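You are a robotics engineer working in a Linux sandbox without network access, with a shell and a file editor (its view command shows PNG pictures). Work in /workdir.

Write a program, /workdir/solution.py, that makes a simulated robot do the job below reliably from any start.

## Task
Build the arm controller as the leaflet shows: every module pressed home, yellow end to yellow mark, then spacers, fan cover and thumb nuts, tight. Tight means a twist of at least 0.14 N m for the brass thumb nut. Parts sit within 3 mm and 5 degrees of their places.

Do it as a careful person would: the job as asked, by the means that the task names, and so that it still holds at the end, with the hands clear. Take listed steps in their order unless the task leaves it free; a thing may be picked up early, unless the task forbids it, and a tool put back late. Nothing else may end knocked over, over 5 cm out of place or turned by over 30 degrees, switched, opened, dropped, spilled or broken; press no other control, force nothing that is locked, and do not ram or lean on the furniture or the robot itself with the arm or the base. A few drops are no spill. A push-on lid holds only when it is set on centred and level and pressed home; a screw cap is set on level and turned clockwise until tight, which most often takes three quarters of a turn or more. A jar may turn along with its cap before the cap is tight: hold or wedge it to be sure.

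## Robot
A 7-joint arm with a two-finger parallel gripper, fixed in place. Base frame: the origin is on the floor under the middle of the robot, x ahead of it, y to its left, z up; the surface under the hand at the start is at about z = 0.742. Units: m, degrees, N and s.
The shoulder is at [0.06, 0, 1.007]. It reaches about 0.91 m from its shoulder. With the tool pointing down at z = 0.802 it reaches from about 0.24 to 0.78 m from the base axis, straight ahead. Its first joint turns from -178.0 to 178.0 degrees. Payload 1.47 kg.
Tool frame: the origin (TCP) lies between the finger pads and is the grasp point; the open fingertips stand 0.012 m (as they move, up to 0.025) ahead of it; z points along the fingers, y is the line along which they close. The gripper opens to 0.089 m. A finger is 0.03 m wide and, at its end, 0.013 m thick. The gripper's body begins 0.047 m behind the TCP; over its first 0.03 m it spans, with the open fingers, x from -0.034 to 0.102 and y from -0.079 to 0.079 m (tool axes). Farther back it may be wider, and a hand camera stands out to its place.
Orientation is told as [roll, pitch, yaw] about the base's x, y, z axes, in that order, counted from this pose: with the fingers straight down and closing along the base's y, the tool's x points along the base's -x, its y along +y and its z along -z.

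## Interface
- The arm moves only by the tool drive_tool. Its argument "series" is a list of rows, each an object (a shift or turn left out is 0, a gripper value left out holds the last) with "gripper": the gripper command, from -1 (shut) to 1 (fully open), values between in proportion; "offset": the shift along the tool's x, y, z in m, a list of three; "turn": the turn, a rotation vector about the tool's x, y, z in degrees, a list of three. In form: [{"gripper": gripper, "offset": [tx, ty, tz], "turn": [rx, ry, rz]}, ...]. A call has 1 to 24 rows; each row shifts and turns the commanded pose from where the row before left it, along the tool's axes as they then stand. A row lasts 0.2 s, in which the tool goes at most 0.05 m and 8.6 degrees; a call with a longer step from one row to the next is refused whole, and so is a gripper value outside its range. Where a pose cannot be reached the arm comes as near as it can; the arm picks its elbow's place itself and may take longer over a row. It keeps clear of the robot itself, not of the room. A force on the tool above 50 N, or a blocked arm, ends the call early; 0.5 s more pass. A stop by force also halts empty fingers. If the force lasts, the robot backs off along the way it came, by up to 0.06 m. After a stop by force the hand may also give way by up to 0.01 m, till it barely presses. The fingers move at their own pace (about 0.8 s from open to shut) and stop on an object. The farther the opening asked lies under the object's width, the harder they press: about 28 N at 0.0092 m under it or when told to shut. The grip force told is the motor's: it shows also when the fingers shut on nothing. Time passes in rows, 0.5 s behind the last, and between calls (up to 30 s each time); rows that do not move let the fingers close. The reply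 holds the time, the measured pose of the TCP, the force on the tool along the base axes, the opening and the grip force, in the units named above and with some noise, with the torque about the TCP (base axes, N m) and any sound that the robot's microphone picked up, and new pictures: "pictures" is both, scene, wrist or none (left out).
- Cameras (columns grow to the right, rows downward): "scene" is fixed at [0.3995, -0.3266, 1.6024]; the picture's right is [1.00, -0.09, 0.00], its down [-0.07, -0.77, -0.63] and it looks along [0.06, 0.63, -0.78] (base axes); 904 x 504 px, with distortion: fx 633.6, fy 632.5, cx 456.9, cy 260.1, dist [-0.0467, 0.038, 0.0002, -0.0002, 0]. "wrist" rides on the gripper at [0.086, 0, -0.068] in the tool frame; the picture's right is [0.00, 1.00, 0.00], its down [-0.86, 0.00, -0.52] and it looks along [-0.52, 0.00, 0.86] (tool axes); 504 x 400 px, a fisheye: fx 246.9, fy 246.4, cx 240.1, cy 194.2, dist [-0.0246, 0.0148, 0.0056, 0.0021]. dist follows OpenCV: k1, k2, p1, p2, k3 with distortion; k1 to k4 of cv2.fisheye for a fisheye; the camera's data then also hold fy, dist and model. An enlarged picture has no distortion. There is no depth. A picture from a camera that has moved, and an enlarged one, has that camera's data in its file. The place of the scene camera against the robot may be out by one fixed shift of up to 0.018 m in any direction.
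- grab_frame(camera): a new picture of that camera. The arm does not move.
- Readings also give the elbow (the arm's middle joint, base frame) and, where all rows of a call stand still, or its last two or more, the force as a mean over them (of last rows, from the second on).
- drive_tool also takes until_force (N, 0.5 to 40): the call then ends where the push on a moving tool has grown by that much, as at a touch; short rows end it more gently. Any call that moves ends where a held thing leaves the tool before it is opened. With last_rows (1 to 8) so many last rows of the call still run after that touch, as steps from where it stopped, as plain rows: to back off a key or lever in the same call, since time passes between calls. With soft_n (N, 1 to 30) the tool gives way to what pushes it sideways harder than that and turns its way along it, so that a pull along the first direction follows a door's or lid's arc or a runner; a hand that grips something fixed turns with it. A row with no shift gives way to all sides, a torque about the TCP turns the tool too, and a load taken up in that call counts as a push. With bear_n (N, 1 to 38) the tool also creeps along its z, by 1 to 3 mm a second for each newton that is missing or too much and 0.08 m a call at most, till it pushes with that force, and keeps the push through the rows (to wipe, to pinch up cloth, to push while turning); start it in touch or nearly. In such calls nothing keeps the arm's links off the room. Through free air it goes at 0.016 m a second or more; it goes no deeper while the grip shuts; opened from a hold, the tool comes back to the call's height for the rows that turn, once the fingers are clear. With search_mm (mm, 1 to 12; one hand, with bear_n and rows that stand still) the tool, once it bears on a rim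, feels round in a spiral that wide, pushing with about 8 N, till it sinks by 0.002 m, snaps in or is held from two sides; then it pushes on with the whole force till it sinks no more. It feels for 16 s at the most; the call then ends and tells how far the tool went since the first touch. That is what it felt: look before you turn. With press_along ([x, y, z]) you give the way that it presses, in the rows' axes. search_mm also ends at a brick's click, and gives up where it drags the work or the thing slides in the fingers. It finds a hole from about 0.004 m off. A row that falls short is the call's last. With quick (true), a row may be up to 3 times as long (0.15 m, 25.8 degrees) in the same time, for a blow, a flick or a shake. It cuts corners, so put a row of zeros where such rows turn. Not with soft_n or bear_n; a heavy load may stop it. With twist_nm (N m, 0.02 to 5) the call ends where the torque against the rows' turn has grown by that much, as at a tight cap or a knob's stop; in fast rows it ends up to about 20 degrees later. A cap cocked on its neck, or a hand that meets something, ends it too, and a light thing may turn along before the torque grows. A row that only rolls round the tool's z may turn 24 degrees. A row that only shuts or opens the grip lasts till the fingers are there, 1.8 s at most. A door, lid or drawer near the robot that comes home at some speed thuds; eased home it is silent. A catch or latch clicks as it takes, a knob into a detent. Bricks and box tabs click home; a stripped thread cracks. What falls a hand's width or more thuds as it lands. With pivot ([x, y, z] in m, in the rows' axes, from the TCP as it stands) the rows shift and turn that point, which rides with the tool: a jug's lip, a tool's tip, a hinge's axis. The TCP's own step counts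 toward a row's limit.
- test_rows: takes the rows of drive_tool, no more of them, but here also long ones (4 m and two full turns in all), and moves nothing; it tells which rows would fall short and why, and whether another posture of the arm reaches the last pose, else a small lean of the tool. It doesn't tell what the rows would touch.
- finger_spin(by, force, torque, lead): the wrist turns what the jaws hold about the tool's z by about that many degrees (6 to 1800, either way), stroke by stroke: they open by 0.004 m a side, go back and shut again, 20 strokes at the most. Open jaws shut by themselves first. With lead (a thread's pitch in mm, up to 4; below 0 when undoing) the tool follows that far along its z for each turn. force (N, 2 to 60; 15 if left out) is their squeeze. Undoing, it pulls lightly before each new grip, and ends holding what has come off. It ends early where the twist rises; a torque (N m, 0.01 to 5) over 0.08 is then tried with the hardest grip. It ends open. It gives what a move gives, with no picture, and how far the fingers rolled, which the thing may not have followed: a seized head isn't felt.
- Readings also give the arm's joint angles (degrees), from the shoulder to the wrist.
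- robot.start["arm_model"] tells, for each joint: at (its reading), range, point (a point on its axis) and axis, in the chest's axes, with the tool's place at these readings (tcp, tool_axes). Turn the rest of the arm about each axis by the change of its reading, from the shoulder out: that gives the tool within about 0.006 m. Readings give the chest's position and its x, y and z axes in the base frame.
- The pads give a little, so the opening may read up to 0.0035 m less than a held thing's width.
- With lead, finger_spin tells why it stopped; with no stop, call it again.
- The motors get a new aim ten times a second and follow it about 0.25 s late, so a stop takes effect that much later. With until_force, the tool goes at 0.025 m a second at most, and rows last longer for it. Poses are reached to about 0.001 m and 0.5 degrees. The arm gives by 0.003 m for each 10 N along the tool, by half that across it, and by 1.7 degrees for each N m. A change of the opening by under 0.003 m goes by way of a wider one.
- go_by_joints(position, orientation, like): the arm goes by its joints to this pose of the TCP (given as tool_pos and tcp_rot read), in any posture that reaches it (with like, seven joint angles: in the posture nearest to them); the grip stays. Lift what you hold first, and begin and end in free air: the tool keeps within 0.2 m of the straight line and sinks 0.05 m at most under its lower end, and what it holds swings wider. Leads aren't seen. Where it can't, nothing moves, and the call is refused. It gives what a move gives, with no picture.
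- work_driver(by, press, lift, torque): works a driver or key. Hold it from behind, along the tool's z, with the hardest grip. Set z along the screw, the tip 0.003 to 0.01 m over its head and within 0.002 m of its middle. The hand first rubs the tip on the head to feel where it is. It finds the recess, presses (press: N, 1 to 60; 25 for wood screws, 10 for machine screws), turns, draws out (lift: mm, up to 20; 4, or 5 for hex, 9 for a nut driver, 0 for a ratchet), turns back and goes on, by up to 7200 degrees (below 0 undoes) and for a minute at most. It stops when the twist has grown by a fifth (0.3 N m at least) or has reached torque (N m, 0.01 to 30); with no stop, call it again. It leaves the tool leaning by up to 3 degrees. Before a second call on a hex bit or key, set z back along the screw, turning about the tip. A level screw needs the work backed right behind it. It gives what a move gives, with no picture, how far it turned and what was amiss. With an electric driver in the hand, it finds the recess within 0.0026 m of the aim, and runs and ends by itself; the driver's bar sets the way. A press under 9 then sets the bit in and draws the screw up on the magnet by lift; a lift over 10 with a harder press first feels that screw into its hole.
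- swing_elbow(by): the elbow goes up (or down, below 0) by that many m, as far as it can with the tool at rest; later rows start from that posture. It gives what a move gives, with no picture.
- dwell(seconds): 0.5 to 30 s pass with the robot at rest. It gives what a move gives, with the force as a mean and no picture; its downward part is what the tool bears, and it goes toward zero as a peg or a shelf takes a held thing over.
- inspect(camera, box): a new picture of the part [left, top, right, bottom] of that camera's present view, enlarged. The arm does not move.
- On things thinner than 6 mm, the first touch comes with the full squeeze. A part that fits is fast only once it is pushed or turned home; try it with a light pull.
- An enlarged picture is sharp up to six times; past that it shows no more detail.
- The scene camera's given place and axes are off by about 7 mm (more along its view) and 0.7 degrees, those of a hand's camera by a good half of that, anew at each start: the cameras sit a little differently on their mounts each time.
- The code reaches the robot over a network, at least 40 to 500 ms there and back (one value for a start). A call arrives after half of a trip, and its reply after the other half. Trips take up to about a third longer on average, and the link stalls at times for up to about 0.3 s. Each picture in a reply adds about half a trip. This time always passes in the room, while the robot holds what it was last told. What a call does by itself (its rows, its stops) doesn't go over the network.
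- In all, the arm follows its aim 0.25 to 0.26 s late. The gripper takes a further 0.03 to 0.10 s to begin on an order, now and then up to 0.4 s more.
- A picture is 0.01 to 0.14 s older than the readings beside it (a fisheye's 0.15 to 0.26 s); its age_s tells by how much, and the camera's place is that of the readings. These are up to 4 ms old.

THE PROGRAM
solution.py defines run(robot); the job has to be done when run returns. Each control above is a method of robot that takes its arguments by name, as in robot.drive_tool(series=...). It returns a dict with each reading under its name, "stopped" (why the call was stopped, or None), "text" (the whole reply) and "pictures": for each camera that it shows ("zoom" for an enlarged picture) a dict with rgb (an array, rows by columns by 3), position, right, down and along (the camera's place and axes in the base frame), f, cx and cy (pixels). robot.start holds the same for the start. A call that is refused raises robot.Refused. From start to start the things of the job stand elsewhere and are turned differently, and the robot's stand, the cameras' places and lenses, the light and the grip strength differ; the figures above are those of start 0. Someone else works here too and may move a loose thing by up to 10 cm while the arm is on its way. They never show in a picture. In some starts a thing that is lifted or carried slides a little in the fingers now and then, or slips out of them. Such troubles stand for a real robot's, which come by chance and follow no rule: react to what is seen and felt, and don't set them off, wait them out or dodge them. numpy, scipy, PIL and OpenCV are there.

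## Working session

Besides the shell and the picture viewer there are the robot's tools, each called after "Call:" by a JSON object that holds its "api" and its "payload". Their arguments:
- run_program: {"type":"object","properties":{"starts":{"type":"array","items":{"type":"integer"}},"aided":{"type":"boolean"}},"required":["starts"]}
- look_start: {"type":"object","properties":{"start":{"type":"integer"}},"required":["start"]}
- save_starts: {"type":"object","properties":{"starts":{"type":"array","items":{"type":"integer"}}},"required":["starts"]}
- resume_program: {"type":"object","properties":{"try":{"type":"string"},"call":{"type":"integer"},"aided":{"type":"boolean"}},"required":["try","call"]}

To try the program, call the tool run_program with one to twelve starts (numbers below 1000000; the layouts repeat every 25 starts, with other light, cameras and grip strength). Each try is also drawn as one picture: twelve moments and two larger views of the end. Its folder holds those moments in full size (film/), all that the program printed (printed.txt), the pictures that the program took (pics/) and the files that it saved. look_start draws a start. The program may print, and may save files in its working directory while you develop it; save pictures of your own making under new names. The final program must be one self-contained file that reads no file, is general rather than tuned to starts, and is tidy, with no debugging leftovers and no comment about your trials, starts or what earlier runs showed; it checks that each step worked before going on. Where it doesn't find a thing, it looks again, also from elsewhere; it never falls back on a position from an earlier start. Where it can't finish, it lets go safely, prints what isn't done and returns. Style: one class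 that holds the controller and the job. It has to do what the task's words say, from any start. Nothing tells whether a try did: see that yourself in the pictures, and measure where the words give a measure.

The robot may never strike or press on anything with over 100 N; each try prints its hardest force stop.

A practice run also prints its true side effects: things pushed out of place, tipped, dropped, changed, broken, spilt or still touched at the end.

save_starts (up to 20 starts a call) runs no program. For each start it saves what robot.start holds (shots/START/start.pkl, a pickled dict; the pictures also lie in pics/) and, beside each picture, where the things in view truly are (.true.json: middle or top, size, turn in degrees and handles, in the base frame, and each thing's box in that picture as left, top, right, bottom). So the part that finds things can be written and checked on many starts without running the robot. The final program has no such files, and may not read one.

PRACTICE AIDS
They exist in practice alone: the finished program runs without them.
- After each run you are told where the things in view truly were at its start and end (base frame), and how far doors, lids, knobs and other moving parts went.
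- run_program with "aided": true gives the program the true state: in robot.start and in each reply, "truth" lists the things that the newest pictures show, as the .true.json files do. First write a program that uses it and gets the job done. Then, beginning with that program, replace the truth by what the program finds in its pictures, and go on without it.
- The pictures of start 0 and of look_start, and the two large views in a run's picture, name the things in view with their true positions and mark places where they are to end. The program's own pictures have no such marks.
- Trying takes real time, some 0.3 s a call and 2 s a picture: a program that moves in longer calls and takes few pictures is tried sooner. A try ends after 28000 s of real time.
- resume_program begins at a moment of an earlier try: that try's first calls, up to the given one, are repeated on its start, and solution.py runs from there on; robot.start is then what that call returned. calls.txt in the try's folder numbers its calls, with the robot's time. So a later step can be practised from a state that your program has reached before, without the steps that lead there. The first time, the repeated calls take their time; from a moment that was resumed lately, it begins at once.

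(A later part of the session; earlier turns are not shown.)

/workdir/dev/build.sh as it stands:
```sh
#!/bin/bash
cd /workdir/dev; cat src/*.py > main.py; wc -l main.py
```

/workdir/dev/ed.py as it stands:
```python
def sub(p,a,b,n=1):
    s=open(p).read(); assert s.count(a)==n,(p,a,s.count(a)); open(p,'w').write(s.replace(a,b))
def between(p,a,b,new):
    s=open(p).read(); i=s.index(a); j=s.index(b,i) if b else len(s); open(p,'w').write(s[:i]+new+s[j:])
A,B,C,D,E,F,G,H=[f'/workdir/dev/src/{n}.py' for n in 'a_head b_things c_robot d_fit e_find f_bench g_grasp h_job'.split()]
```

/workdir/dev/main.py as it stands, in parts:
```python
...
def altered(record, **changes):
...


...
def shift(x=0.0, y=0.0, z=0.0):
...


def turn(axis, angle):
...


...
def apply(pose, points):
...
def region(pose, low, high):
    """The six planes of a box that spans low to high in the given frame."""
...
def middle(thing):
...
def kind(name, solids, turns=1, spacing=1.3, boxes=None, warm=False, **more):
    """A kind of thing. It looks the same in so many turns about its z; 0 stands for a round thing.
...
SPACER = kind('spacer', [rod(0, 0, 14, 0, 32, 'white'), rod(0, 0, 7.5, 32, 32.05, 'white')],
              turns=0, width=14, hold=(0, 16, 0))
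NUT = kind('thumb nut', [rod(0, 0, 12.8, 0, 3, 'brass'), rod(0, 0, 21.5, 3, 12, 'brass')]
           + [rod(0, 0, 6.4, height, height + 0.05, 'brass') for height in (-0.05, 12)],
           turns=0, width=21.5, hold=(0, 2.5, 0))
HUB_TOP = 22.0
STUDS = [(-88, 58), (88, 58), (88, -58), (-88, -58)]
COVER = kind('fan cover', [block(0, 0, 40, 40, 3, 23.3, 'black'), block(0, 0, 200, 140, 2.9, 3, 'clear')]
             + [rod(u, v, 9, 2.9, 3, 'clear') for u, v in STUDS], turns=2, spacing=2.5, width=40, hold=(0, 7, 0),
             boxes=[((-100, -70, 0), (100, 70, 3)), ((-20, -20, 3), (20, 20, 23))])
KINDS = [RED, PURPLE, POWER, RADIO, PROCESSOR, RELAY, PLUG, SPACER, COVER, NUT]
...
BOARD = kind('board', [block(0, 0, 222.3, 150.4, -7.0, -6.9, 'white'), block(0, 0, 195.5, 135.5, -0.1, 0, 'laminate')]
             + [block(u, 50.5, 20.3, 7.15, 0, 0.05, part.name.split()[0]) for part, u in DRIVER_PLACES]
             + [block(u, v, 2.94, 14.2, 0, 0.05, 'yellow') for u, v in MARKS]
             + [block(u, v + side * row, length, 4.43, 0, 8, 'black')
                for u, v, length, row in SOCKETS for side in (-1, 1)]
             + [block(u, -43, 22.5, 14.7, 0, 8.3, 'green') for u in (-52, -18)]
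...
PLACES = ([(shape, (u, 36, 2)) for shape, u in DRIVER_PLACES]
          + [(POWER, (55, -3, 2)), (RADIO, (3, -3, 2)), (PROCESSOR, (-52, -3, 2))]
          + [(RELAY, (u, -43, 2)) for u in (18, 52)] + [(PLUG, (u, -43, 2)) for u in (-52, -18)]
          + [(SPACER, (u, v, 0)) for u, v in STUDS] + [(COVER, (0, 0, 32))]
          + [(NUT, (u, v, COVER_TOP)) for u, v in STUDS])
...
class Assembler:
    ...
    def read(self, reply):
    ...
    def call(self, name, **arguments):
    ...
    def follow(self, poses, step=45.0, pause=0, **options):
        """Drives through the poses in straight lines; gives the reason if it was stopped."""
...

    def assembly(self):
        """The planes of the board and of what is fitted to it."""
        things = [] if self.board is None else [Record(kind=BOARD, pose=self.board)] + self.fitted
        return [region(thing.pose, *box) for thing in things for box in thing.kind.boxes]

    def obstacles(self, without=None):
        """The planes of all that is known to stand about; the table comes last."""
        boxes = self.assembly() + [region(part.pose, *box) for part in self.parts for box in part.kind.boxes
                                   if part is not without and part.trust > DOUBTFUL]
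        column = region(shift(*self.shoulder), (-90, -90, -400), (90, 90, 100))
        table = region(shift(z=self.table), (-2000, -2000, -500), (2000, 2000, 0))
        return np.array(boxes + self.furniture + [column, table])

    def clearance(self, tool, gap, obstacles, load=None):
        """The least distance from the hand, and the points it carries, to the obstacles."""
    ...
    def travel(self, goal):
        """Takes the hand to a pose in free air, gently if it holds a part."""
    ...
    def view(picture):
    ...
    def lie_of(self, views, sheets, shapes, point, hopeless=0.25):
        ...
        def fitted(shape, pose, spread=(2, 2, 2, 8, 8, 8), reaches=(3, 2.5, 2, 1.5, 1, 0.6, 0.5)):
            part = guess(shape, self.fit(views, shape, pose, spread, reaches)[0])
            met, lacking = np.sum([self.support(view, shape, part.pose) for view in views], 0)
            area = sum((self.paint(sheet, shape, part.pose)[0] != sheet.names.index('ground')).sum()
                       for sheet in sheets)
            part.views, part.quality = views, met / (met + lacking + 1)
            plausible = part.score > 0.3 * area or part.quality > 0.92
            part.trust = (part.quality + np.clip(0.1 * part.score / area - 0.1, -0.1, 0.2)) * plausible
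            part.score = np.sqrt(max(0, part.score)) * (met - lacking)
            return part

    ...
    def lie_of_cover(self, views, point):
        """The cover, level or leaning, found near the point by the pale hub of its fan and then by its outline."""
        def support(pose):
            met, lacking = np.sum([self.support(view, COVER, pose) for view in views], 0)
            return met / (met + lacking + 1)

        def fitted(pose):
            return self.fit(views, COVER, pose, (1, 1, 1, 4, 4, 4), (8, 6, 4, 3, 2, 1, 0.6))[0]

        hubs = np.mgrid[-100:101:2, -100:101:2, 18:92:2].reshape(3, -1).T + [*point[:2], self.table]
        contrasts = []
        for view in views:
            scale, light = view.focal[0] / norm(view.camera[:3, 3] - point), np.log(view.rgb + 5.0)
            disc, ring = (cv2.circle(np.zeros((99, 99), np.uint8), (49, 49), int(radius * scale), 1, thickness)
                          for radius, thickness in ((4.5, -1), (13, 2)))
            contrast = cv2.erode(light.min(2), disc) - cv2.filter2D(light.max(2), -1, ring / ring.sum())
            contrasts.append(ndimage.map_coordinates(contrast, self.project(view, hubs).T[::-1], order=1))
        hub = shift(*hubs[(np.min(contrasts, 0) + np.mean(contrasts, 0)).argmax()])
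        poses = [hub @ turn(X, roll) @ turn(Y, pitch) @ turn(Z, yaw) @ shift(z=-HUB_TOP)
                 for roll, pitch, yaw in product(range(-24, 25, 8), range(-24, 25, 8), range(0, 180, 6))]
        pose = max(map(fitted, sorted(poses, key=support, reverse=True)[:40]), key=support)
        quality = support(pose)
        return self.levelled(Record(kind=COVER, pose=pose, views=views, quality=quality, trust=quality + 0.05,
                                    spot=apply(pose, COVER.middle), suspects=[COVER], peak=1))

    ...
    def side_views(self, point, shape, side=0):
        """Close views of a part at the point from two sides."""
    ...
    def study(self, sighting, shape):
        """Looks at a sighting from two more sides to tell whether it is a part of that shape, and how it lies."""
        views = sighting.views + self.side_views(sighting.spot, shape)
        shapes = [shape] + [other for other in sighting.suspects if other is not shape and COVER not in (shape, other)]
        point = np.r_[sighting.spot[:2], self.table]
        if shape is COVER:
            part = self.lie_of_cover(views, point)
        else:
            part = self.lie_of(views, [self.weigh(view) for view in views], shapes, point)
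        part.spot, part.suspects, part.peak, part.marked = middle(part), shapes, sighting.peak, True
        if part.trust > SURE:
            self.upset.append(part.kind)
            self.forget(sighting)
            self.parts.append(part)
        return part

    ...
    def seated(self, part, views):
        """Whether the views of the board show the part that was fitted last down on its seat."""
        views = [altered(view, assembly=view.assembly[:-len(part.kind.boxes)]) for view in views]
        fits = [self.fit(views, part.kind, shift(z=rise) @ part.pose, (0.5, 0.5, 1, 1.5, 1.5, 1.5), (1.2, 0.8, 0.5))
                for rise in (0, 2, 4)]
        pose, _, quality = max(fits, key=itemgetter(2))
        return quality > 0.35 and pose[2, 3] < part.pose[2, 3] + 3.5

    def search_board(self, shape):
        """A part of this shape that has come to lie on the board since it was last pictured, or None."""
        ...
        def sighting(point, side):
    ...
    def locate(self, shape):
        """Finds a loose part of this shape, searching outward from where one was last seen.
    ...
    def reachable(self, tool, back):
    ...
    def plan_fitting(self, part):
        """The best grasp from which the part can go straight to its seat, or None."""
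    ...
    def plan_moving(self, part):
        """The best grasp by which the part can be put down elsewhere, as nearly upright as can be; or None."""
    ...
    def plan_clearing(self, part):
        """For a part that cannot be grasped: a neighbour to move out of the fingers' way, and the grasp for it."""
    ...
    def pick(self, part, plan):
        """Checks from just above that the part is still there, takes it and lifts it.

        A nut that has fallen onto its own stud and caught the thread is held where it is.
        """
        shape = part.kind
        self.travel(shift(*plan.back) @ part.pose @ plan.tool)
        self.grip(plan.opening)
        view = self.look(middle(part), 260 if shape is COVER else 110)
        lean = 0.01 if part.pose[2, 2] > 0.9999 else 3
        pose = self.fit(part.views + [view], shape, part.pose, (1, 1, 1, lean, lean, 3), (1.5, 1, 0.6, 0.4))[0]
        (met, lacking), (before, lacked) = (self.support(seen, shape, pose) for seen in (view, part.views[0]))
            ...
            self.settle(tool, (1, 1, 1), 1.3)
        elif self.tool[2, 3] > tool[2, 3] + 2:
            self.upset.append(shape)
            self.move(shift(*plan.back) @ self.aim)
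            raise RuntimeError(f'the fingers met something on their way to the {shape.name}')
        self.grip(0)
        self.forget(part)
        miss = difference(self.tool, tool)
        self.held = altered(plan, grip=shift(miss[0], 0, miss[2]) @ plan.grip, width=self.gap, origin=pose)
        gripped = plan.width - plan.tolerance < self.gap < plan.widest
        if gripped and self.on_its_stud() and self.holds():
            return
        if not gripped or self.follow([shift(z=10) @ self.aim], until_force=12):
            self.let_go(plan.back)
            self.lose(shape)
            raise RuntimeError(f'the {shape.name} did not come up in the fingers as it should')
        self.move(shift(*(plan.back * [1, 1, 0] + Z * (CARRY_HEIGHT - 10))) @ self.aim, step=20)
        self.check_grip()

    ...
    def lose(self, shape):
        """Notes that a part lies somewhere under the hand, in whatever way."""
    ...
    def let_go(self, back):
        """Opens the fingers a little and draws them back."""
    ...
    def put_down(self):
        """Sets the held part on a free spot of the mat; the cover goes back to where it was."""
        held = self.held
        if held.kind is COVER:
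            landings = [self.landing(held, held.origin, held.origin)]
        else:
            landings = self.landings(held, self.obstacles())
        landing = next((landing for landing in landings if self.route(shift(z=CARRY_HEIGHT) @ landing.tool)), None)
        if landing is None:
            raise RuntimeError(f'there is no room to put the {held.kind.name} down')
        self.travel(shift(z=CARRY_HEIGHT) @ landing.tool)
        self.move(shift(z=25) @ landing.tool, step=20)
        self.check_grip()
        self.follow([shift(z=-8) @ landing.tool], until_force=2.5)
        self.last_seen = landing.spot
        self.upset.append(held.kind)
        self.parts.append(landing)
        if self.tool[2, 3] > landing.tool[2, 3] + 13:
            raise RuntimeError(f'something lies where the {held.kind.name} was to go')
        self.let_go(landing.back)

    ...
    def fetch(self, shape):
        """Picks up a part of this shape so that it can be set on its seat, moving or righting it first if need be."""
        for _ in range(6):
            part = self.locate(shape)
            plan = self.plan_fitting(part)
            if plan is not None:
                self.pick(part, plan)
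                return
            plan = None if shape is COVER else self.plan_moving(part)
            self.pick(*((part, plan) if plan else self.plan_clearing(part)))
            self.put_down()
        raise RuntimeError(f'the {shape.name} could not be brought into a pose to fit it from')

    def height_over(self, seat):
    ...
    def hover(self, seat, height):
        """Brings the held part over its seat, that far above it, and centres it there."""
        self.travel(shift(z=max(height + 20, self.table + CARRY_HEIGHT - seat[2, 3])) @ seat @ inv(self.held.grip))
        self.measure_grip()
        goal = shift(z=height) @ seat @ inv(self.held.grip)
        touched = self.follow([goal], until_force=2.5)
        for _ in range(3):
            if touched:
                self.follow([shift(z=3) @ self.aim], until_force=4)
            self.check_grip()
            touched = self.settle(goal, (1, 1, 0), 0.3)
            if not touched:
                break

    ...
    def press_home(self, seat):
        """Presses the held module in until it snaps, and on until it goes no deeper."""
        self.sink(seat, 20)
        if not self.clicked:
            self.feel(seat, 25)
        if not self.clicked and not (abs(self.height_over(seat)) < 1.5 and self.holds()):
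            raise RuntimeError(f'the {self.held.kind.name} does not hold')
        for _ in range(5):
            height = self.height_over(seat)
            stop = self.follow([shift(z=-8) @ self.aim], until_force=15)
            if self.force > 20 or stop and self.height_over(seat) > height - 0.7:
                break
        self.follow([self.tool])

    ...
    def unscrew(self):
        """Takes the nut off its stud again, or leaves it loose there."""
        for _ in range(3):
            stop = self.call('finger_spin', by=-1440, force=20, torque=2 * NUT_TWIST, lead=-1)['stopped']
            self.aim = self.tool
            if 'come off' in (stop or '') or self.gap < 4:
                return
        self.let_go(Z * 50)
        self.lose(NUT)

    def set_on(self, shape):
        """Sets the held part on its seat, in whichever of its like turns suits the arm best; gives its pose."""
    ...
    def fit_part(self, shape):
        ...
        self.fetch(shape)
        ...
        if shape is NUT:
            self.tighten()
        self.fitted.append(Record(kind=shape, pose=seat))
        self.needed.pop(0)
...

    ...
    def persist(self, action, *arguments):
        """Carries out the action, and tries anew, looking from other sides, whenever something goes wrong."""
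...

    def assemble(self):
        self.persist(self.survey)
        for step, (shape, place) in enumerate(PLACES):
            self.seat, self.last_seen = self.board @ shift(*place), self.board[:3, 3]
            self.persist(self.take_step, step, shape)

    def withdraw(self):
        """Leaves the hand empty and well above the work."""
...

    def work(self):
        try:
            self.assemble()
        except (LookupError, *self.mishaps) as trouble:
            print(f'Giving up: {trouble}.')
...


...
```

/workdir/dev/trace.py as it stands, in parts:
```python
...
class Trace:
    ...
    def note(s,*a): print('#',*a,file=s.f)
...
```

View /workdir/tmp/m.png

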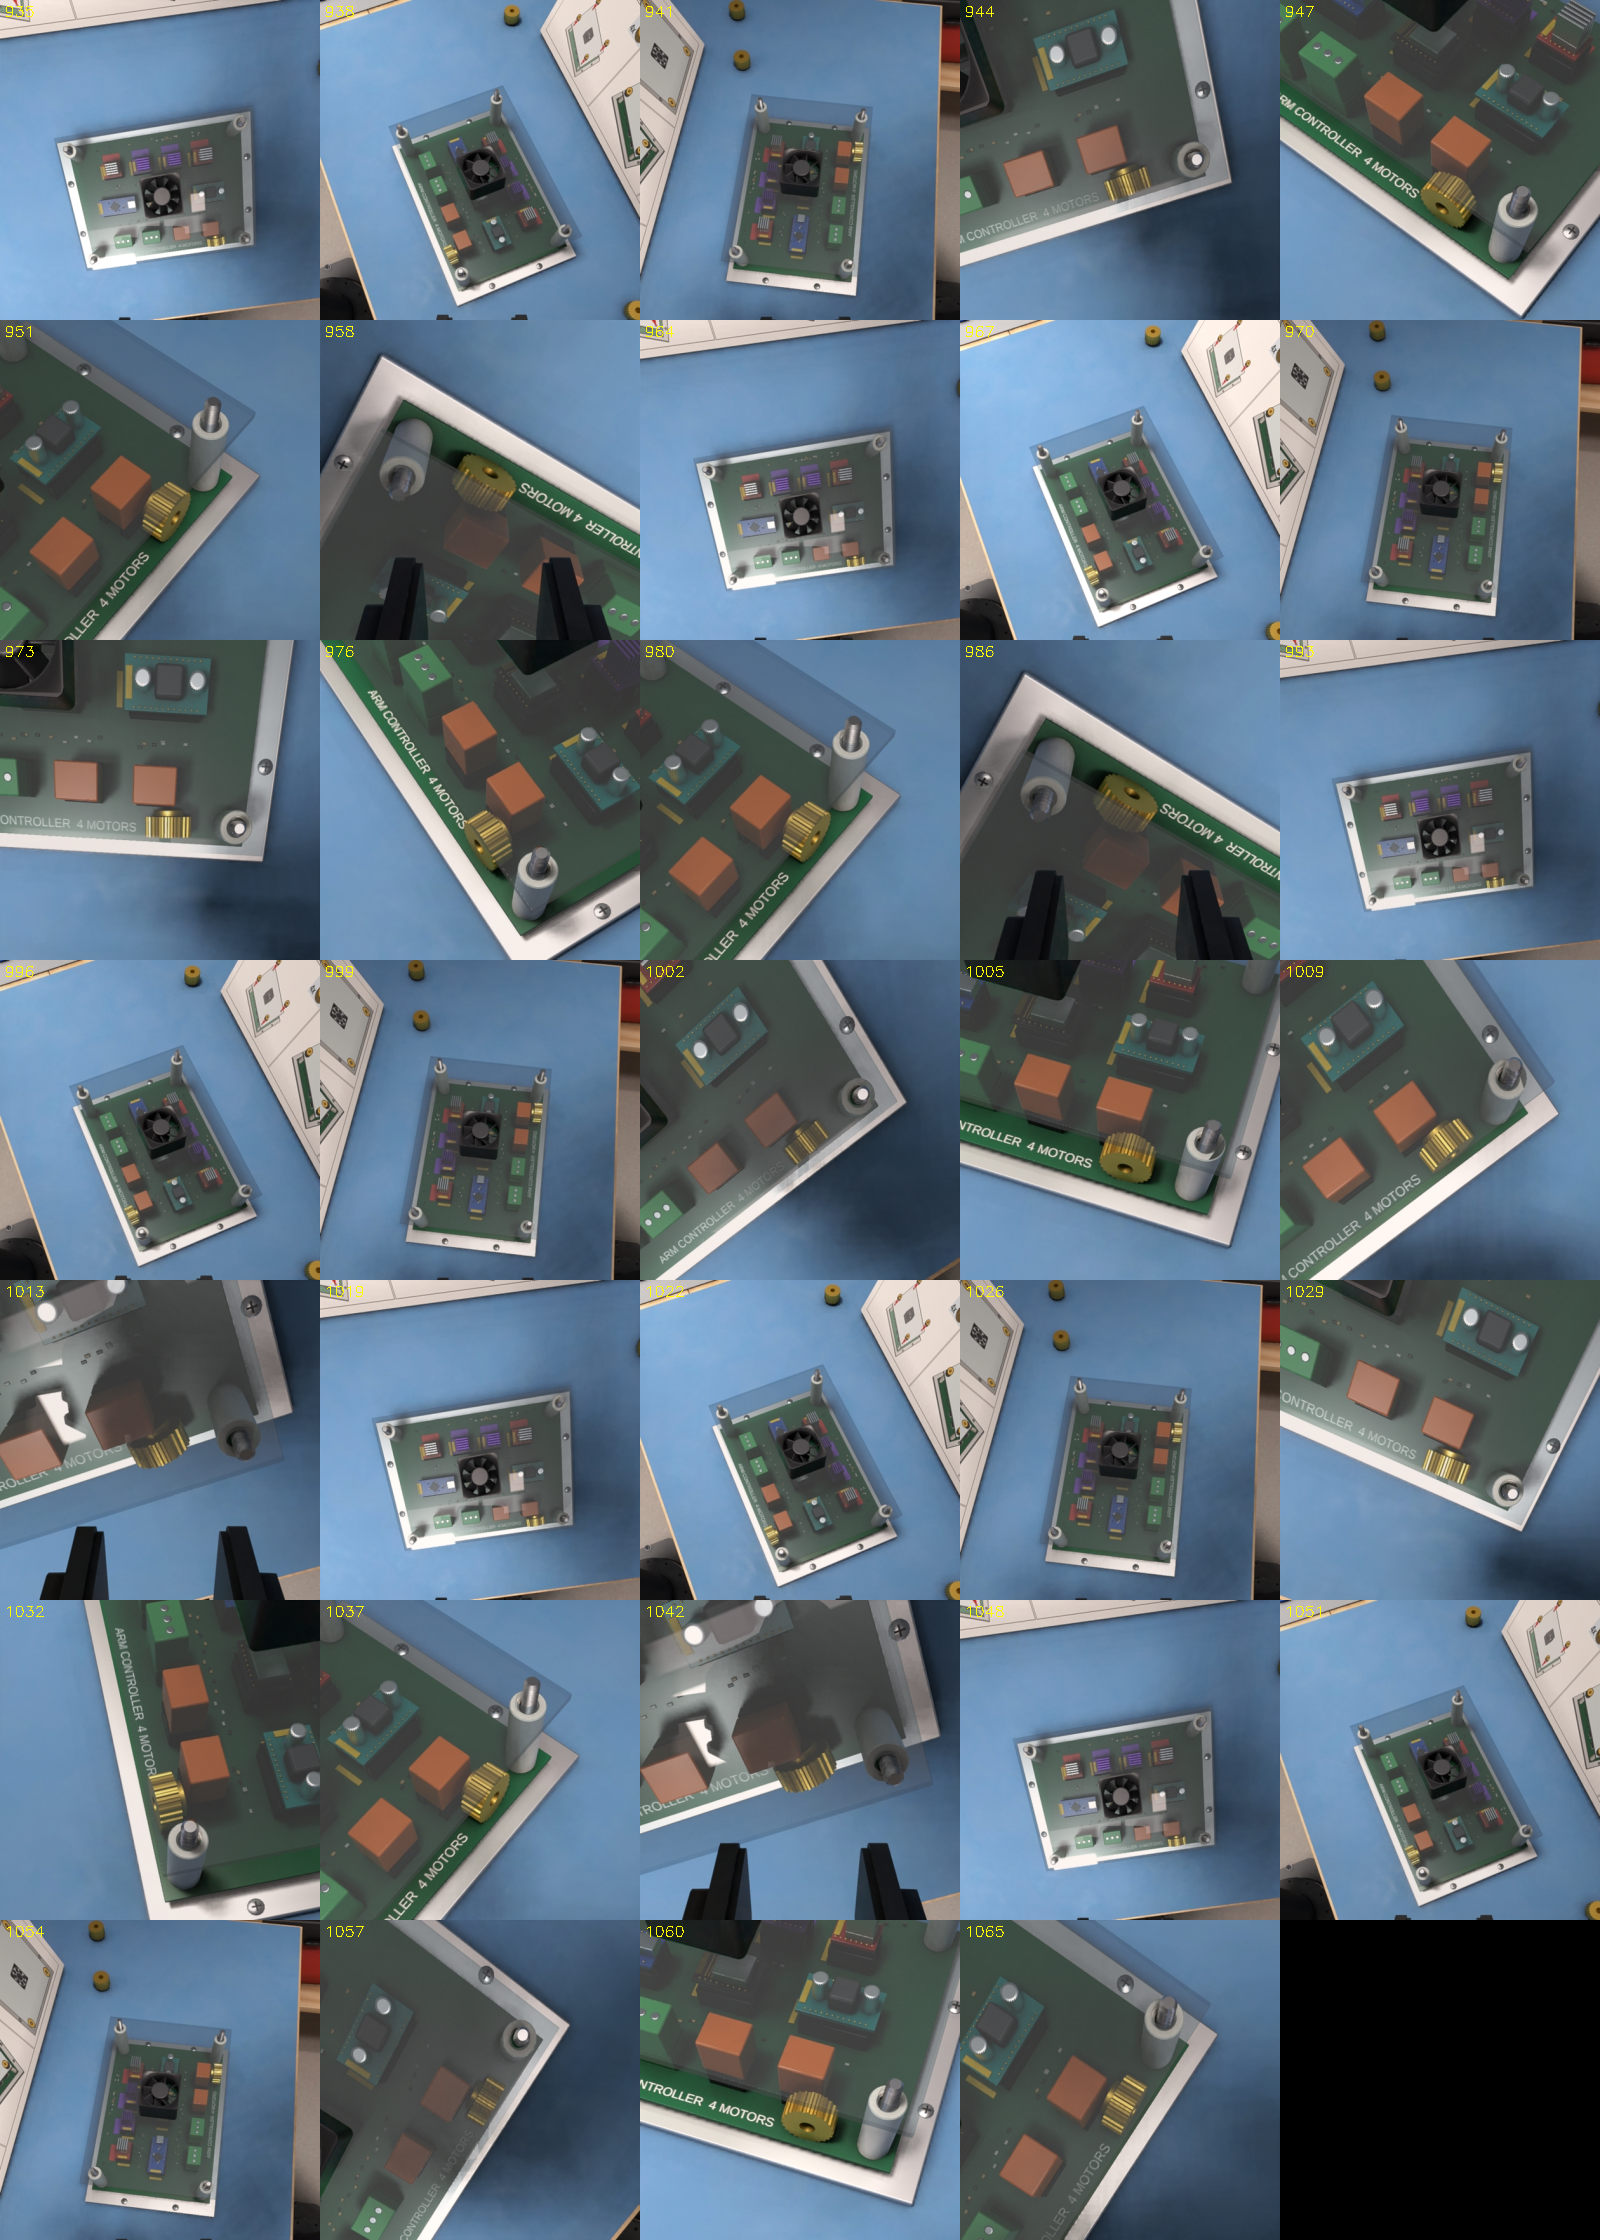

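```bash
cd /workdir/dev; cp -r src src_033; cat > /tmp/e.py <<'EOF'
from ed import *
sub(C,'''    def assembly(self):
        """The planes of the board and of what is fitted to it."""
        things = [] if self.board is None else [Record(kind=BOARD, pose=self.board)] + self.fitted
        return [region(thing.pose, *box) for thing in things for box in thing.kind.boxes]
''','''    def assembly(self):
        """The planes of the board and of what is fitted to it, all but the cover's clear plate."""
        things = [] if self.board is None else [Record(kind=BOARD, pose=self.board)] + self.fitted
        return [region(thing.pose, *box) for thing in things for box in thing.kind.boxes if box is not PLATE]

    def enclosure(self):
        """The planes of the space that the cover shuts off, once it is fitted."""
        return [region(part.pose, (*PLATE[0][:2], -SPACER.size[2]), PLATE[1])
                for part in self.fitted if part.kind is COVER]
''')
sub(C,"np.array(boxes + self.furniture + [column, table])","np.array(boxes + self.enclosure() + self.furniture + [column, table])")
sub(B,"HUB_TOP = 22.0\n","HUB_TOP = 22.0\nPLATE = (-100, -70, 0), (100, 70, 3)\n")
sub(B,"boxes=[((-100, -70, 0), (100, 70, 3)), ((-20","boxes=[PLATE, ((-20")
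sub(F,"        views = [altered(view, assembly=view.assembly[:-len(part.kind.boxes)]) for view in views]\n",
      "        own = sum(box is not PLATE for box in part.kind.boxes)\n        views = [altered(view, assembly=view.assembly[:-own]) for view in views]\n")
# every part that is found carries the same fields
sub(E,'''            part.views, part.quality = views, met / (met + lacking + 1)
''','''            part.views, part.quality = views, met / (met + lacking + 1)
            part.spot, part.suspects, part.peak, part.marked = middle(part), shapes, 1, True
''')
sub(E,"spot=apply(pose, COVER.middle), suspects=[COVER], peak=1))","spot=apply(pose, COVER.middle), suspects=[COVER], peak=1, marked=True))")
sub(F,"        part.spot, part.suspects, part.peak, part.marked = middle(part), shapes, sighting.peak, True\n","        part.peak = sighting.peak\n")
sub(G,'''        self.held = altered(plan, grip=shift(miss[0], 0, miss[2]) @ plan.grip, width=self.gap, origin=pose)
''','''        self.held = altered(plan, grip=shift(miss[0], 0, miss[2]) @ plan.grip, width=self.gap,
                            origin=pose, goes_back=shape is COVER)
''')
sub(G,'''free spot of the mat; the cover goes back to where it was."""
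        held = self.held
        if held.kind is COVER:''','''free spot of the mat; the cover and what was taken off go back where they lay."""
        held = self.held
        if held.goes_back:''')
sub(G,"        A nut that has fallen onto its own stud and caught the thread is held where it is.","        A nut that sits on its own stud and has caught the thread is held where it is.")
sub(H,'''            self.pick(*((part, plan) if plan else self.plan_clearing(part)))
            self.put_down()
        raise RuntimeError(f'the {shape.name} could not be brought into a pose to fit it from')
''','''            if plan is None and any((planes @ np.r_[part.spot, 1]).max() < 20 for planes in self.enclosure()):
                self.retrieve(shape)
            else:
                self.lay_aside(part, plan)
        raise RuntimeError(f'the {shape.name} could not be brought into a pose to fit it from')

    def lay_aside(self, part, plan):
        """Puts the part elsewhere by that grasp; without one, a neighbour that is in the way."""
        self.pick(*((part, plan) if plan else self.plan_clearing(part)))
        self.put_down()

    def take_off(self, part):
        """Takes a fitted nut or the cover off its studs, by the grasp that brought it."""
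        self.seat, part.views = part.pose, self.side_views(middle(part), part.kind)
        self.pick(part, altered(part.grasp, grip=inv(part.grasp.tool), back=Z * 50))
        self.held.origin, self.held.goes_back = part.grasp.origin, True
        if part.kind is NUT:
            self.unscrew()

    def clear_board(self, shape):
        """Moves a part of this shape that has fallen onto the board to the mat."""
        part = self.search_board(shape)
        if part is not None:
            self.lay_aside(part, self.plan_moving(part))

    def retrieve(self, shape):
        """Opens the controller again to get at a part that has fallen under the cover, and closes it as it was."""
        print(f'A {shape.name} lies under the cover, which has to come off again.')
        seat, steps = self.seat, range([part.kind for part in self.fitted].index(COVER), len(self.fitted))
        for _ in steps:
            part = self.fitted.pop()
            self.needed.insert(0, part.kind)
            self.board_views = part.board_before
            self.persist(self.take_off, part)
            self.persist(self.free_hand)
        cover_place = self.last_seen
        self.persist(self.clear_board, shape)
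        self.build(steps, cover_place)
        self.seat = seat
''')
sub(H,'''        for _ in range(3):
            stop = self.call('finger_spin', by=-1440''','''        for _ in range(5):
            stop = self.call('finger_spin', by=-1440''')
sub(H,'''        """Takes the nut off its stud again, or leaves it loose there."""''','''        """Takes the nut off its stud again."""''')
sub(H,'''        self.let_go(Z * 50)
        self.lose(NUT)
''','''        self.let_go(Z * 50)
        self.lose(NUT)
        raise RuntimeError('the nut does not come off its stud')
''')
sub(H,"self.fitted.append(Record(kind=shape, pose=seat))","self.fitted.append(Record(kind=shape, pose=seat, grasp=self.held, board_before=self.board_views))")
between(H,'    def assemble(self):','    def withdraw(self):','''    def build(self, steps, near):
        """Takes these steps of the leaflet, seeking their parts outward from a point."""
        for step in steps:
            shape, place = PLACES[step]
            self.seat, self.last_seen = self.board @ shift(*place), near
            self.persist(self.take_step, step, shape)

''')
sub(H,'''            self.assemble()
        except (LookupError, *self.mishaps) as trouble:''','''            self.persist(self.survey)
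            self.build(range(len(PLACES)), self.board[:3, 3])
        except Exception as trouble:''')
EOF
PYTHONPATH=. python /tmp/e.py && ./build.sh; awk 'length>120' main.py
cat > trap.py <<'EOF'
"""Practice only: spacers, cover and nuts alone, with a nut laid under the cover."""
from dev import *
import dev
PLACES[:]=PLACES[11:]+PLACES[:11]
class Trap(Dev):
    def plant(s,u,v,tilt):
        part=s.locate(NUT); s.pick(part,s.plan_fitting(part))
        goal=min((s.board@shift(u,v,0)@turn(Z,y)@inv(s.held.grip) for y in range(0,360,20)),
                 key=lambda g:-s.clearance(g,30,s.obstacles()) if s.reachable(g,Z*80) else 99)
        s.travel(shift(z=80)@goal); s.follow([shift(z=15)@goal]); s.follow([shift(z=-3)@goal],until_force=2.5); s.let_go(Z*70)
    def work(s):
        s.persist(s.survey); c=s.board[:3,3]; case=int(abs(c[1])>150)
        s.build(range(4),c); before=s.board_views
        if case:
            s.build([4],c); clean=s.board_views
            part=s.fitted.pop(); s.needed.insert(0,COVER); s.persist(s.take_off,part); s.persist(s.free_hand); place=s.last_seen
            s.board_views=before; s.last_seen=c; s.plant(0,-27,0); s.build([4],place)
            s.board_views=clean; s.upset.append(NUT); s.tr.note('TRAP set'); s.build([5],c)
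        else:
            s.plant(62,-60,0); s.build([4,5],c); s.upset.append(NUT); s.tr.note('TRAP set'); s.retrieve(NUT)
        s.withdraw(); print('case',case,[p.kind.name for p in s.fitted])
def run(robot): dev.run(robot,Trap)
EOF
cd /workdir; printf "import sys; sys.path.insert(0,'/workdir/dev')\nfrom trap import run\n" > solution.py; python -c "import solution"
```

```text
1732 main.py
```

Call:
{"api": "run_program", "payload": {"starts": [379,427], "aided": true}}

```text
start 379: the program ran to its end; ended at 1241 s after 582 calls; force stops 0; side effects: none; picture: runs/034_start379/film.png
truly, at the start (base frame, m): white cover spacer middle [0.404, 0.595, 0.758], turned 112.0 degrees; white cover spacer middle [0.506, 0.686, 0.758], turned -169.0 degrees; white cover spacer middle [0.484, 0.392, 0.758], turned 100.0 degrees; white cover spacer middle [0.377, 0.192, 0.758], turned 42.0 degrees; clear fan cover middle [0.234, 0.454, 0.753], turned 40.0 degrees; red driver module middle [0.747, 0.228, 0.753], turned -174.0 degrees; purple driver module middle [0.514, 0.031, 0.753], turned 173.0 degrees; purple driver module middle [0.616, 0.143, 0.753], turned -14.0 degrees; red driver module middle [0.563, 0.358, 0.753], turned -116.0 degrees; blue processor stick middle [0.501, 0.128, 0.749], turned -130.0 degrees; black radio module middle [0.468, 0.077, 0.749], turned -142.0 degrees; teal power module middle [0.816, 0.273, 0.752], turned -23.0 degrees; orange relay middle [0.578, 0.318, 0.753], turned 64.0 degrees; orange relay middle [0.457, 0.133, 0.753], turned -139.0 degrees; green terminal plug middle [0.32, 0.246, 0.752], turned -159.0 degrees; green terminal plug middle [0.628, 0.085, 0.752], turned -100.0 degrees
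truly, at the end (base frame, m): white cover spacer middle [0.466, 0.186, 0.769], turned 108.0 degrees; white cover spacer middle [0.341, 0.31, 0.769], turned -174.0 degrees; white cover spacer middle [0.423, 0.392, 0.769], turned 94.0 degrees; white cover spacer middle [0.548, 0.267, 0.769], turned 0.0 degrees; clear fan cover middle [0.444, 0.289, 0.796], turned 135.0 degrees; red driver module middle [0.747, 0.228, 0.753], turned -174.0 degrees; purple driver module middle [0.514, 0.031, 0.753], turned 173.0 degrees; purple driver module middle [0.616, 0.143, 0.753], turned -14.0 degrees; red driver module middle [0.563, 0.358, 0.753], turned -116.0 degrees; blue processor stick middle [0.501, 0.128, 0.749], turned -130.0 degrees; black radio module middle [0.468, 0.077, 0.749], turned -142.0 degrees; teal power module middle [0.816, 0.273, 0.752], turned -23.0 degrees; orange relay middle [0.578, 0.318, 0.753], turned 64.0 degrees; orange relay middle [0.457, 0.133, 0.753], turned -139.0 degrees; green terminal plug middle [0.32, 0.246, 0.752], turned -159.0 degrees; green terminal plug middle [0.628, 0.085, 0.752], turned -100.0 degrees
A thumb nut lies under the cover, which has to come off again.
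case 1 ['spacer', 'spacer', 'spacer', 'spacer', 'fan cover', 'thumb nut']
done 6 t 1240.6 cpu 871

start 427: the program ran to its end; ended at 355 s after 205 calls; force stops 0; side effects: none; picture: runs/034_start427/film.png
truly, at the start (base frame, m): white cover spacer middle [0.538, -0.027, 0.758], turned 38.0 degrees; white cover spacer middle [0.383, 0.064, 0.758], turned 22.0 degrees; white cover spacer middle [0.328, -0.087, 0.758], turned 117.0 degrees; white cover spacer middle [0.519, 0.231, 0.758], turned -180.0 degrees; clear fan cover middle [0.374, 0.167, 0.753], turned 4.0 degrees; red driver module middle [0.396, -0.275, 0.753], turned -107.0 degrees; purple driver module middle [0.608, -0.304, 0.753], turned -164.0 degrees; purple driver module middle [0.547, -0.26, 0.753], turned 70.0 degrees; red driver module middle [0.387, -0.357, 0.753], turned -111.0 degrees; blue processor stick middle [0.501, -0.358, 0.749], turned 23.0 degrees; black radio module middle [0.315, -0.201, 0.749], turned 88.0 degrees; teal power module middle [0.268, -0.122, 0.752], turned 146.0 degrees; orange relay middle [0.427, -0.228, 0.753], turned 27.0 degrees; orange relay middle [0.304, -0.278, 0.753], turned 38.0 degrees; green terminal plug middle [0.276, -0.37, 0.752], turned 141.0 degrees; green terminal plug middle [0.31, 0.011, 0.752], turned 95.0 degrees
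truly, at the end (base frame, m): white cover spacer middle [0.476, -0.148, 0.769], turned 73.0 degrees; white cover spacer middle [0.36, -0.148, 0.769], turned -68.0 degrees; white cover spacer middle [0.476, 0.028, 0.769], turned 167.0 degrees; white cover spacer middle [0.36, 0.027, 0.769], turned 150.0 degrees; clear fan cover middle [0.374, 0.167, 0.753], turned 4.0 degrees; red driver module middle [0.396, -0.275, 0.753], turned -107.0 degrees; purple driver module middle [0.608, -0.304, 0.753], turned -164.0 degrees; purple driver module middle [0.547, -0.26, 0.753], turned 70.0 degrees; red driver module middle [0.387, -0.357, 0.753], turned -111.0 degrees; blue processor stick middle [0.501, -0.358, 0.749], turned 23.0 degrees; black radio module middle [0.315, -0.201, 0.749], turned 88.0 degrees; teal power module middle [0.268, -0.122, 0.752], turned 146.0 degrees; orange relay middle [0.427, -0.228, 0.753], turned 27.0 degrees; orange relay middle [0.304, -0.278, 0.753], turned 38.0 degrees; green terminal plug middle [0.276, -0.37, 0.752], turned 141.0 degrees; green terminal plug middle [0.31, 0.011, 0.752], turned 95.0 degrees
ENDED 4 RuntimeError('the thumb nut did not come up in the fingers as it should')
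done 4 t 355.2 cpu 37
```

```bash
cd /workdir; tail -22 runs/034_start427/trace.txt | cut -c1-200; echo; awk '/TRAP set/{p=1} p' runs/034_start379/trace.txt | grep -E "^#|cpu|STOP" | grep -v "# support\|# fit\|# verify" | cut -c1-200 | head -70; grep -o "cpu[0-9.]*" runs/034_start379/trace.txt | tr -d 'cpu' | sort -n | tail -8 | tr '\n' ' '
```

```text
# support 0.97
# support 0.99
201 drive series=1 t349.2 [550.9, -99.8, 795.8] [0.2, -0.1, 134.7] gap 31.7
202 drive series=3 until_force=5 t351.3 [550.2, -99.9, 770.7] [0.2, -0.1, 134.6] gap 31.7
203 drive series=1 g=0.0 t352.6 [550.2, -99.9, 770.8] [0.2, -0.1, 134.6] gap 0.1
204 drive series=1 g=7.1 t353.7 [550.3, -99.9, 770.8] [0.2, -0.1, 134.6] gap 8.0
205 drive series=4 t355.2 [550.3, -101.0, 819.9] [0.2, -0.1, 134.6] gap 8.0
# Traceback (most recent call last):
  File "/workdir/dev/dev.py", line 77, in run
    try: a.work()
         ~~~~~~^^
  File "/workdir/dev/trap.py", line 20, in work
    s.plant(62,-60,0); s.build([4,5],c); s.upset.append(NUT); s.tr.note('TRAP set'); s.retrieve(NUT)
    ~~~~~~~^^^^^^^^^^
  File "/workdir/dev/trap.py", line 7, in plant
    part=s.locate(NUT); s.pick(part,s.plan_fitting(part))
                        ~~~~~~^^^^^^^^^^^^^^^^^^^^^^^^^^^
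  File "/workdir/dev/main.py", line 1399, in pick
    raise RuntimeError(f'the {shape.name} did not come up in the fingers as it should')
RuntimeError: the thumb nut did not come up in the fingers as it should

# real 227 cpu 37

# TRAP set
# ===== 5 thumb nut
411 go_by_joints  t752.5 [512.3, 116.3, 936.5] [-0.1, 41.8, -68.0] gap 46.5 cpu1.1
414 go_by_joints  t760.6 [297.9, 402.6, 936.2] [0.2, 42.3, 142.1] gap 46.5 cpu1.1
# seen []
# vote 2.17 [-3.0, -33.0, 12.0] thumb nut@[-0.0, -27.0] y-56 m0.89 t0.99 q0.89
# board search ('thumb nut@[-0.0, -27.0] y-56 m0.89 t0.99', 'z6.0', 'q0.89')
# moving thumb nut@[-0.0, -27.0] y-56 m0.89 t0.99 None
427 go_by_joints  t815.6 [449.1, 121.9, 929.3] [-0.2, 44.9, -88.6] gap 46.5 cpu299.6
445 drive series=1 until_force=2.5 t843.7 [234.2, 453.8, 771.6] [0.0, -0.1, 130.6] gap 39.9 STOP stopped in row 1: the force on the tool changed by as much as was asked
# seen []
# vote 2.52 [-0.0, -33.0, 15.0] thumb nut@[-0.0, -27.0] y80 m0.97 t1.13 q0.97
# board search ('thumb nut@[-0.0, -27.0] y80 m0.97 t1.13', 'z6.0', 'q0.97')
# moving thumb nut@[-0.0, -27.0] y80 m0.97 t1.13 [0.0, -23.0, -0.0, -0.0, 5.0, -8.0, 0.0] room 3 w 21 fall 0.0 up 1.00
467 go_by_joints  t914.4 [433.1, 278.3, 836.1] [0.3, -22.4, -135.2] gap 47.2 cpu106.0
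478 drive series=1 until_force=2.5 t929.5 [566.4, 90.7, 775.6] [0.1, -22.5, -170.7] gap 21.1 STOP stopped in row 1: the force on the tool changed by as much as was asked
# ===== 4 fan cover
# refused go_by_joints it found no way there; nothing moved
# cover fan cover@[-265.0, -31.0] y86 m0.88 t0.93 z2.0
490 go_by_joints  t972.8 [234.6, 453.6, 822.5] [0.0, -0.1, 130.5] gap 27.8 cpu23.1
# miss [0.12, 0.49, 12.41]
509 drive series=1 until_force=6 t995.5 [444.0, 289.2, 815.9] [-0.1, -0.1, -135.1] gap 40.1 STOP stopped in row 1: the force on the tool changed by as much as was asked
# sunk [-0.34, 0.73, -0.19] False
# check fan cover True
# board search None
# seen ['thumb nut@[-242.0, 152.0] y39 m1.00 t1.50']
# studied thumb nut@[-241.0, 152.0] y41 m0.97 t1.08 q0.97 z-0.0 ['thum', 'red ', 'purp', 'teal', 'blac', 'blue']
541 go_by_joints  t1056.2 [380.3, 566.4, 819.5] [-0.1, 0.3, 131.2] gap 47.2 cpu8.9
# miss [0.99, 0.81, 9.15]
561 drive series=1 until_force=2 t1081.0 [423.2, 391.7, 820.4] [-0.3, -0.1, -30.1] gap 22.4 STOP stopped in row 1: the force on the tool changed by as much as was asked
563 drive series=1 until_force=2.5 t1085.9 [422.9, 392.1, 819.6] [0.0, 0.0, 74.8] gap 22.4 STOP stopped in row 1: the force on the tool changed by as much as was asked
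# tighten [0.11, 0.86, 4.95]
568 finger_spin by=1440 force=20 torque=0.22 lead=1 t1222.3 [423.0, 391.3, 815.7] [-0.2, -1.1, 140.6] gap 33.3 STOP the twist at the wrist rose to the torque asked for ['fingers rolled: 852.0', 'strok
# screwed [-0.49, 0.35, 1.06]
# real 1496 cpu 871
23.1 24.2 41.7 64.5 106.0 115.8 118.6 299.6 
```

```bash
cd /workdir/dev; sed -i 's/s.plant(62,-60,0); s.build(\[4,5\],c)/s.build([4,5],c)/' trap.py; grep -n "s.build(\[4,5\]" trap.py
```

```text
20:            s.build([4,5],c); s.upset.append(NUT); s.tr.note('TRAP set'); s.retrieve(NUT)
```

Call:
{"api": "run_program", "payload": {"starts": [452], "aided": true}}

```text
start 452: the program ran to its end; ended at 1247 s after 452 calls; force stops 0; side effects: none; picture: runs/035_start452/film.png
truly, at the start (base frame, m): white cover spacer middle [0.538, -0.027, 0.758], turned 38.0 degrees; white cover spacer middle [0.383, 0.064, 0.758], turned 22.0 degrees; white cover spacer middle [0.328, -0.087, 0.758], turned 117.0 degrees; white cover spacer middle [0.519, 0.231, 0.758], turned -180.0 degrees; clear fan cover middle [0.374, 0.167, 0.753], turned 4.0 degrees; red driver module middle [0.396, -0.275, 0.753], turned -107.0 degrees; purple driver module middle [0.608, -0.304, 0.753], turned -164.0 degrees; purple driver module middle [0.546, -0.26, 0.753], turned 70.0 degrees; red driver module middle [0.387, -0.358, 0.753], turned -111.0 degrees; blue processor stick middle [0.5, -0.359, 0.749], turned 23.0 degrees; black radio module middle [0.315, -0.201, 0.749], turned 88.0 degrees; teal power module middle [0.268, -0.123, 0.752], turned 146.0 degrees; orange relay middle [0.427, -0.228, 0.753], turned 27.0 degrees; orange relay middle [0.304, -0.278, 0.753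], turned 38.0 degrees; green terminal plug middle [0.276, -0.37, 0.752], turned 141.0 degrees; green terminal plug middle [0.31, 0.011, 0.752], turned 95.0 degrees
truly, at the end (base frame, m): white cover spacer middle [0.476, -0.149, 0.769], turned 68.0 degrees; white cover spacer middle [0.36, -0.148, 0.769], turned -66.0 degrees; white cover spacer middle [0.476, 0.028, 0.769], turned 167.0 degrees; white cover spacer middle [0.36, 0.028, 0.769], turned 151.0 degrees; clear fan cover middle [0.419, -0.061, 0.796], turned 90.0 degrees; red driver module middle [0.396, -0.275, 0.753], turned -107.0 degrees; purple driver module middle [0.608, -0.304, 0.753], turned -164.0 degrees; purple driver module middle [0.546, -0.26, 0.753], turned 70.0 degrees; red driver module middle [0.387, -0.358, 0.753], turned -111.0 degrees; blue processor stick middle [0.5, -0.359, 0.749], turned 23.0 degrees; black radio module middle [0.315, -0.201, 0.749], turned 88.0 degrees; teal power module middle [0.268, -0.123, 0.752], turned 146.0 degrees; orange relay middle [0.427, -0.228, 0.753], turned 27.0 degrees; orange relay middle [0.304, -0.278, 0.753], turned 38.0 degrees; green terminal plug middle [0.276, -0.37, 0.752], turned 141.0 degrees; green terminal plug middle [0.31, 0.011, 0.752], turned 95.0 degrees
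A thumb nut lies under the cover, which has to come off again.
case 0 ['spacer', 'spacer', 'spacer', 'spacer', 'fan cover', 'thumb nut']
done 6 t 1247.1 cpu 171
```

```bash
cd /workdir; awk '/TRAP set/{p=1} p' runs/035_start452/trace.txt | grep -E "^#|cpu|STOP|finger_spin" | grep -v "# fit\|# verify" | sed 's/stopped in row 1: the force on the tool changed by as much as was asked/touch/' | cut -c1-200 | head -60
```

```text
# TRAP set
# support 0.91
# support 0.94
309 drive series=1 until_force=2.5 t665.9 [476.2, 27.6, 815.7] [0.0, 0.0, -52.6] gap 21.1 STOP touch
311 finger_spin by=-1440 force=20 torque=0.44 lead=-1 t736.8 [476.1, 27.9, 817.5] [-0.5, -0.1, -23.1] gap 32.1 ['fingers rolled: -930.0', 'strokes: 6']
312 finger_spin by=-1440 force=20 torque=0.44 lead=-1 t806.4 [475.8, 27.7, 820.5] [0.3, -0.6, -23.2] gap 32.1 ['fingers rolled: -900.0', 'strokes: 6']
313 finger_spin by=-1440 force=20 torque=0.44 lead=-1 t849.7 [475.4, 27.9, 825.9] [0.6, -0.9, -23.1] gap 20.9 STOP it has come off its thread and is still held ['fingers rolled: -540.0', 'strokes: 4']
318 drive series=1 until_force=2.5 t865.7 [364.0, 112.5, 768.7] [0.0, 0.1, 45.6] gap 20.9 STOP touch
# support 0.84
# support 0.94
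341 drive series=1 until_force=2.5 t903.6 [374.6, 167.8, 785.1] [0.0, 0.0, -176.0] gap 40.1 STOP touch
347 go_by_joints  t913.8 [340.4, -229.8, 931.9] [0.1, 42.0, -114.2] gap 47.2 cpu1.0
# board search None
# ===== 4 fan cover
# cover fan cover@[-227.0, -43.0] y94 up0.99 m0.92 t0.97 z9.0
362 go_by_joints  t968.2 [374.5, 174.1, 829.6] [0.0, 6.1, 93.9] gap 47.2 cpu24.6
# support 0.92
# support 0.89
# miss [0.55, 0.17, 12.33]
382 drive series=1 until_force=6 t993.7 [419.3, -60.8, 815.0] [0.0, 0.0, 180.0] gap 40.0 STOP touch
# sunk [0.84, -0.73, -0.36] False
# check fan cover True
# ===== 5 thumb nut
# board search None
# seen ['thumb nut@[-172.0, -55.0] y93 m1.00 t1.44']
# studied thumb nut@[-173.0, -54.0] y74 m0.93 t1.13 q0.93 z0.2 ['thum', 'red ', 'teal', 'blac', 'blue', 'gree']
413 go_by_joints  t1059.6 [364.5, 112.1, 820.0] [0.1, 0.0, 58.8] gap 47.1 cpu8.5
# support 0.78
# support 0.84
# miss [-1.29, -0.0, 9.41]
433 drive series=1 until_force=2 t1087.6 [476.1, 28.1, 820.5] [-0.2, 0.0, -74.8] gap 22.0 STOP touch
435 drive series=1 until_force=2.5 t1092.8 [475.6, 27.6, 819.8] [-0.2, -0.1, 29.6] gap 21.5 STOP touch
# tighten [0.17, -0.14, 5.41]
437 finger_spin by=1440 force=20 torque=0.22 lead=1 t1161.5 [475.6, 27.3, 817.3] [0.8, 0.4, 29.5] gap 33.5 ['fingers rolled: 1080.0', 'strokes: 7']
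440 finger_spin by=1440 force=20 torque=0.22 lead=1 t1227.6 [476.6, 27.3, 814.1] [0.1, -1.0, 126.8] gap 32.9 STOP the twist at the wrist rose to the torque asked for ['fingers rolled: 851.0', 'strokes
# screwed [0.07, 0.1, -0.28]
# real 877 cpu 171
```

```bash
cd /workdir; cp dev/main.py solution.py; cp dev/main.py dev/final_036.py; python - <<'EOF'
import ast,re,builtins,solution
src=open('solution.py').read(); t=ast.parse(src)
cls=[n for n in t.body if isinstance(n,ast.ClassDef)]; print(len(cls),'class')
meth={f.name for f in cls[0].body if isinstance(f,ast.FunctionDef)}
used={n.attr for n in ast.walk(t) if isinstance(n,ast.Attribute) and isinstance(n.value,ast.Name) and n.value.id=='self' and isinstance(n.ctx,ast.Load)}
setd={n.attr for n in ast.walk(t) if isinstance(n,ast.Attribute) and isinstance(n.value,ast.Name) and n.value.id=='self' and isinstance(n.ctx,ast.Store)}
print('undefined',used-meth-setd,'unused',meth-used)
EOF
diff dev/final_033.py solution.py | grep '^>' | cut -c3- | head -90; md5sum solution.py
```

```text
1 class
undefined set() unused {'__init__', 'work'}
PLATE = (-100, -70, 0), (100, 70, 3)
             boxes=[PLATE, ((-20, -20, 3), (20, 20, 23))])
        """The planes of the board and of what is fitted to it, all but the cover's clear plate."""
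        return [region(thing.pose, *box) for thing in things for box in thing.kind.boxes if box is not PLATE]

    def enclosure(self):
        """The planes of the space that the cover shuts off, once it is fitted."""
        return [region(part.pose, (*PLATE[0][:2], -SPACER.size[2]), PLATE[1])
                for part in self.fitted if part.kind is COVER]
        return np.array(boxes + self.enclosure() + self.furniture + [column, table])
            part.spot, part.suspects, part.peak, part.marked = middle(part), shapes, 1, True
                                    spot=apply(pose, COVER.middle), suspects=[COVER], peak=1, marked=True))
        part.peak = sighting.peak
        own = sum(box is not PLATE for box in part.kind.boxes)
        views = [altered(view, assembly=view.assembly[:-own]) for view in views]
        A nut that sits on its own stud and has caught the thread is held where it is.
        self.held = altered(plan, grip=shift(miss[0], 0, miss[2]) @ plan.grip, width=self.gap,
                            origin=pose, goes_back=shape is COVER)
        """Sets the held part on a free spot of the mat; the cover and what was taken off go back where they lay."""
        if held.goes_back:
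            if plan is None and any((planes @ np.r_[part.spot, 1]).max() < 20 for planes in self.enclosure()):
                self.retrieve(shape)
            else:
                self.lay_aside(part, plan)
    def lay_aside(self, part, plan):
        """Puts the part elsewhere by that grasp; without one, a neighbour that is in the way."""
        self.pick(*((part, plan) if plan else self.plan_clearing(part)))
        self.put_down()

    def take_off(self, part):
        """Takes a fitted nut or the cover off its studs, by the grasp that brought it."""
        self.seat, part.views = part.pose, self.side_views(middle(part), part.kind)
        self.pick(part, altered(part.grasp, grip=inv(part.grasp.tool), back=Z * 50))
        self.held.origin, self.held.goes_back = part.grasp.origin, True
        if part.kind is NUT:
            self.unscrew()

    def clear_board(self, shape):
        """Moves a part of this shape that has fallen onto the board to the mat."""
        part = self.search_board(shape)
        if part is not None:
            self.lay_aside(part, self.plan_moving(part))

    def retrieve(self, shape):
        """Opens the controller again to get at a part that has fallen under the cover, and closes it as it was."""
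        print(f'A {shape.name} lies under the cover, which has to come off again.')
        seat, steps = self.seat, range([part.kind for part in self.fitted].index(COVER), len(self.fitted))
        for _ in steps:
            part = self.fitted.pop()
            self.needed.insert(0, part.kind)
            self.board_views = part.board_before
            self.persist(self.take_off, part)
            self.persist(self.free_hand)
        cover_place = self.last_seen
        self.persist(self.clear_board, shape)
        self.build(steps, cover_place)
        self.seat = seat

        """Takes the nut off its stud again."""
        for _ in range(5):
        raise RuntimeError('the nut does not come off its stud')
        self.fitted.append(Record(kind=shape, pose=seat, grasp=self.held, board_before=self.board_views))
    def build(self, steps, near):
        """Takes these steps of the leaflet, seeking their parts outward from a point."""
        for step in steps:
            shape, place = PLACES[step]
            self.seat, self.last_seen = self.board @ shift(*place), near
            self.persist(self.survey)
            self.build(range(len(PLACES)), self.board[:3, 3])
        except Exception as trouble:
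718ebbd539cd9a8835e7c19067d732e5  solution.py
```

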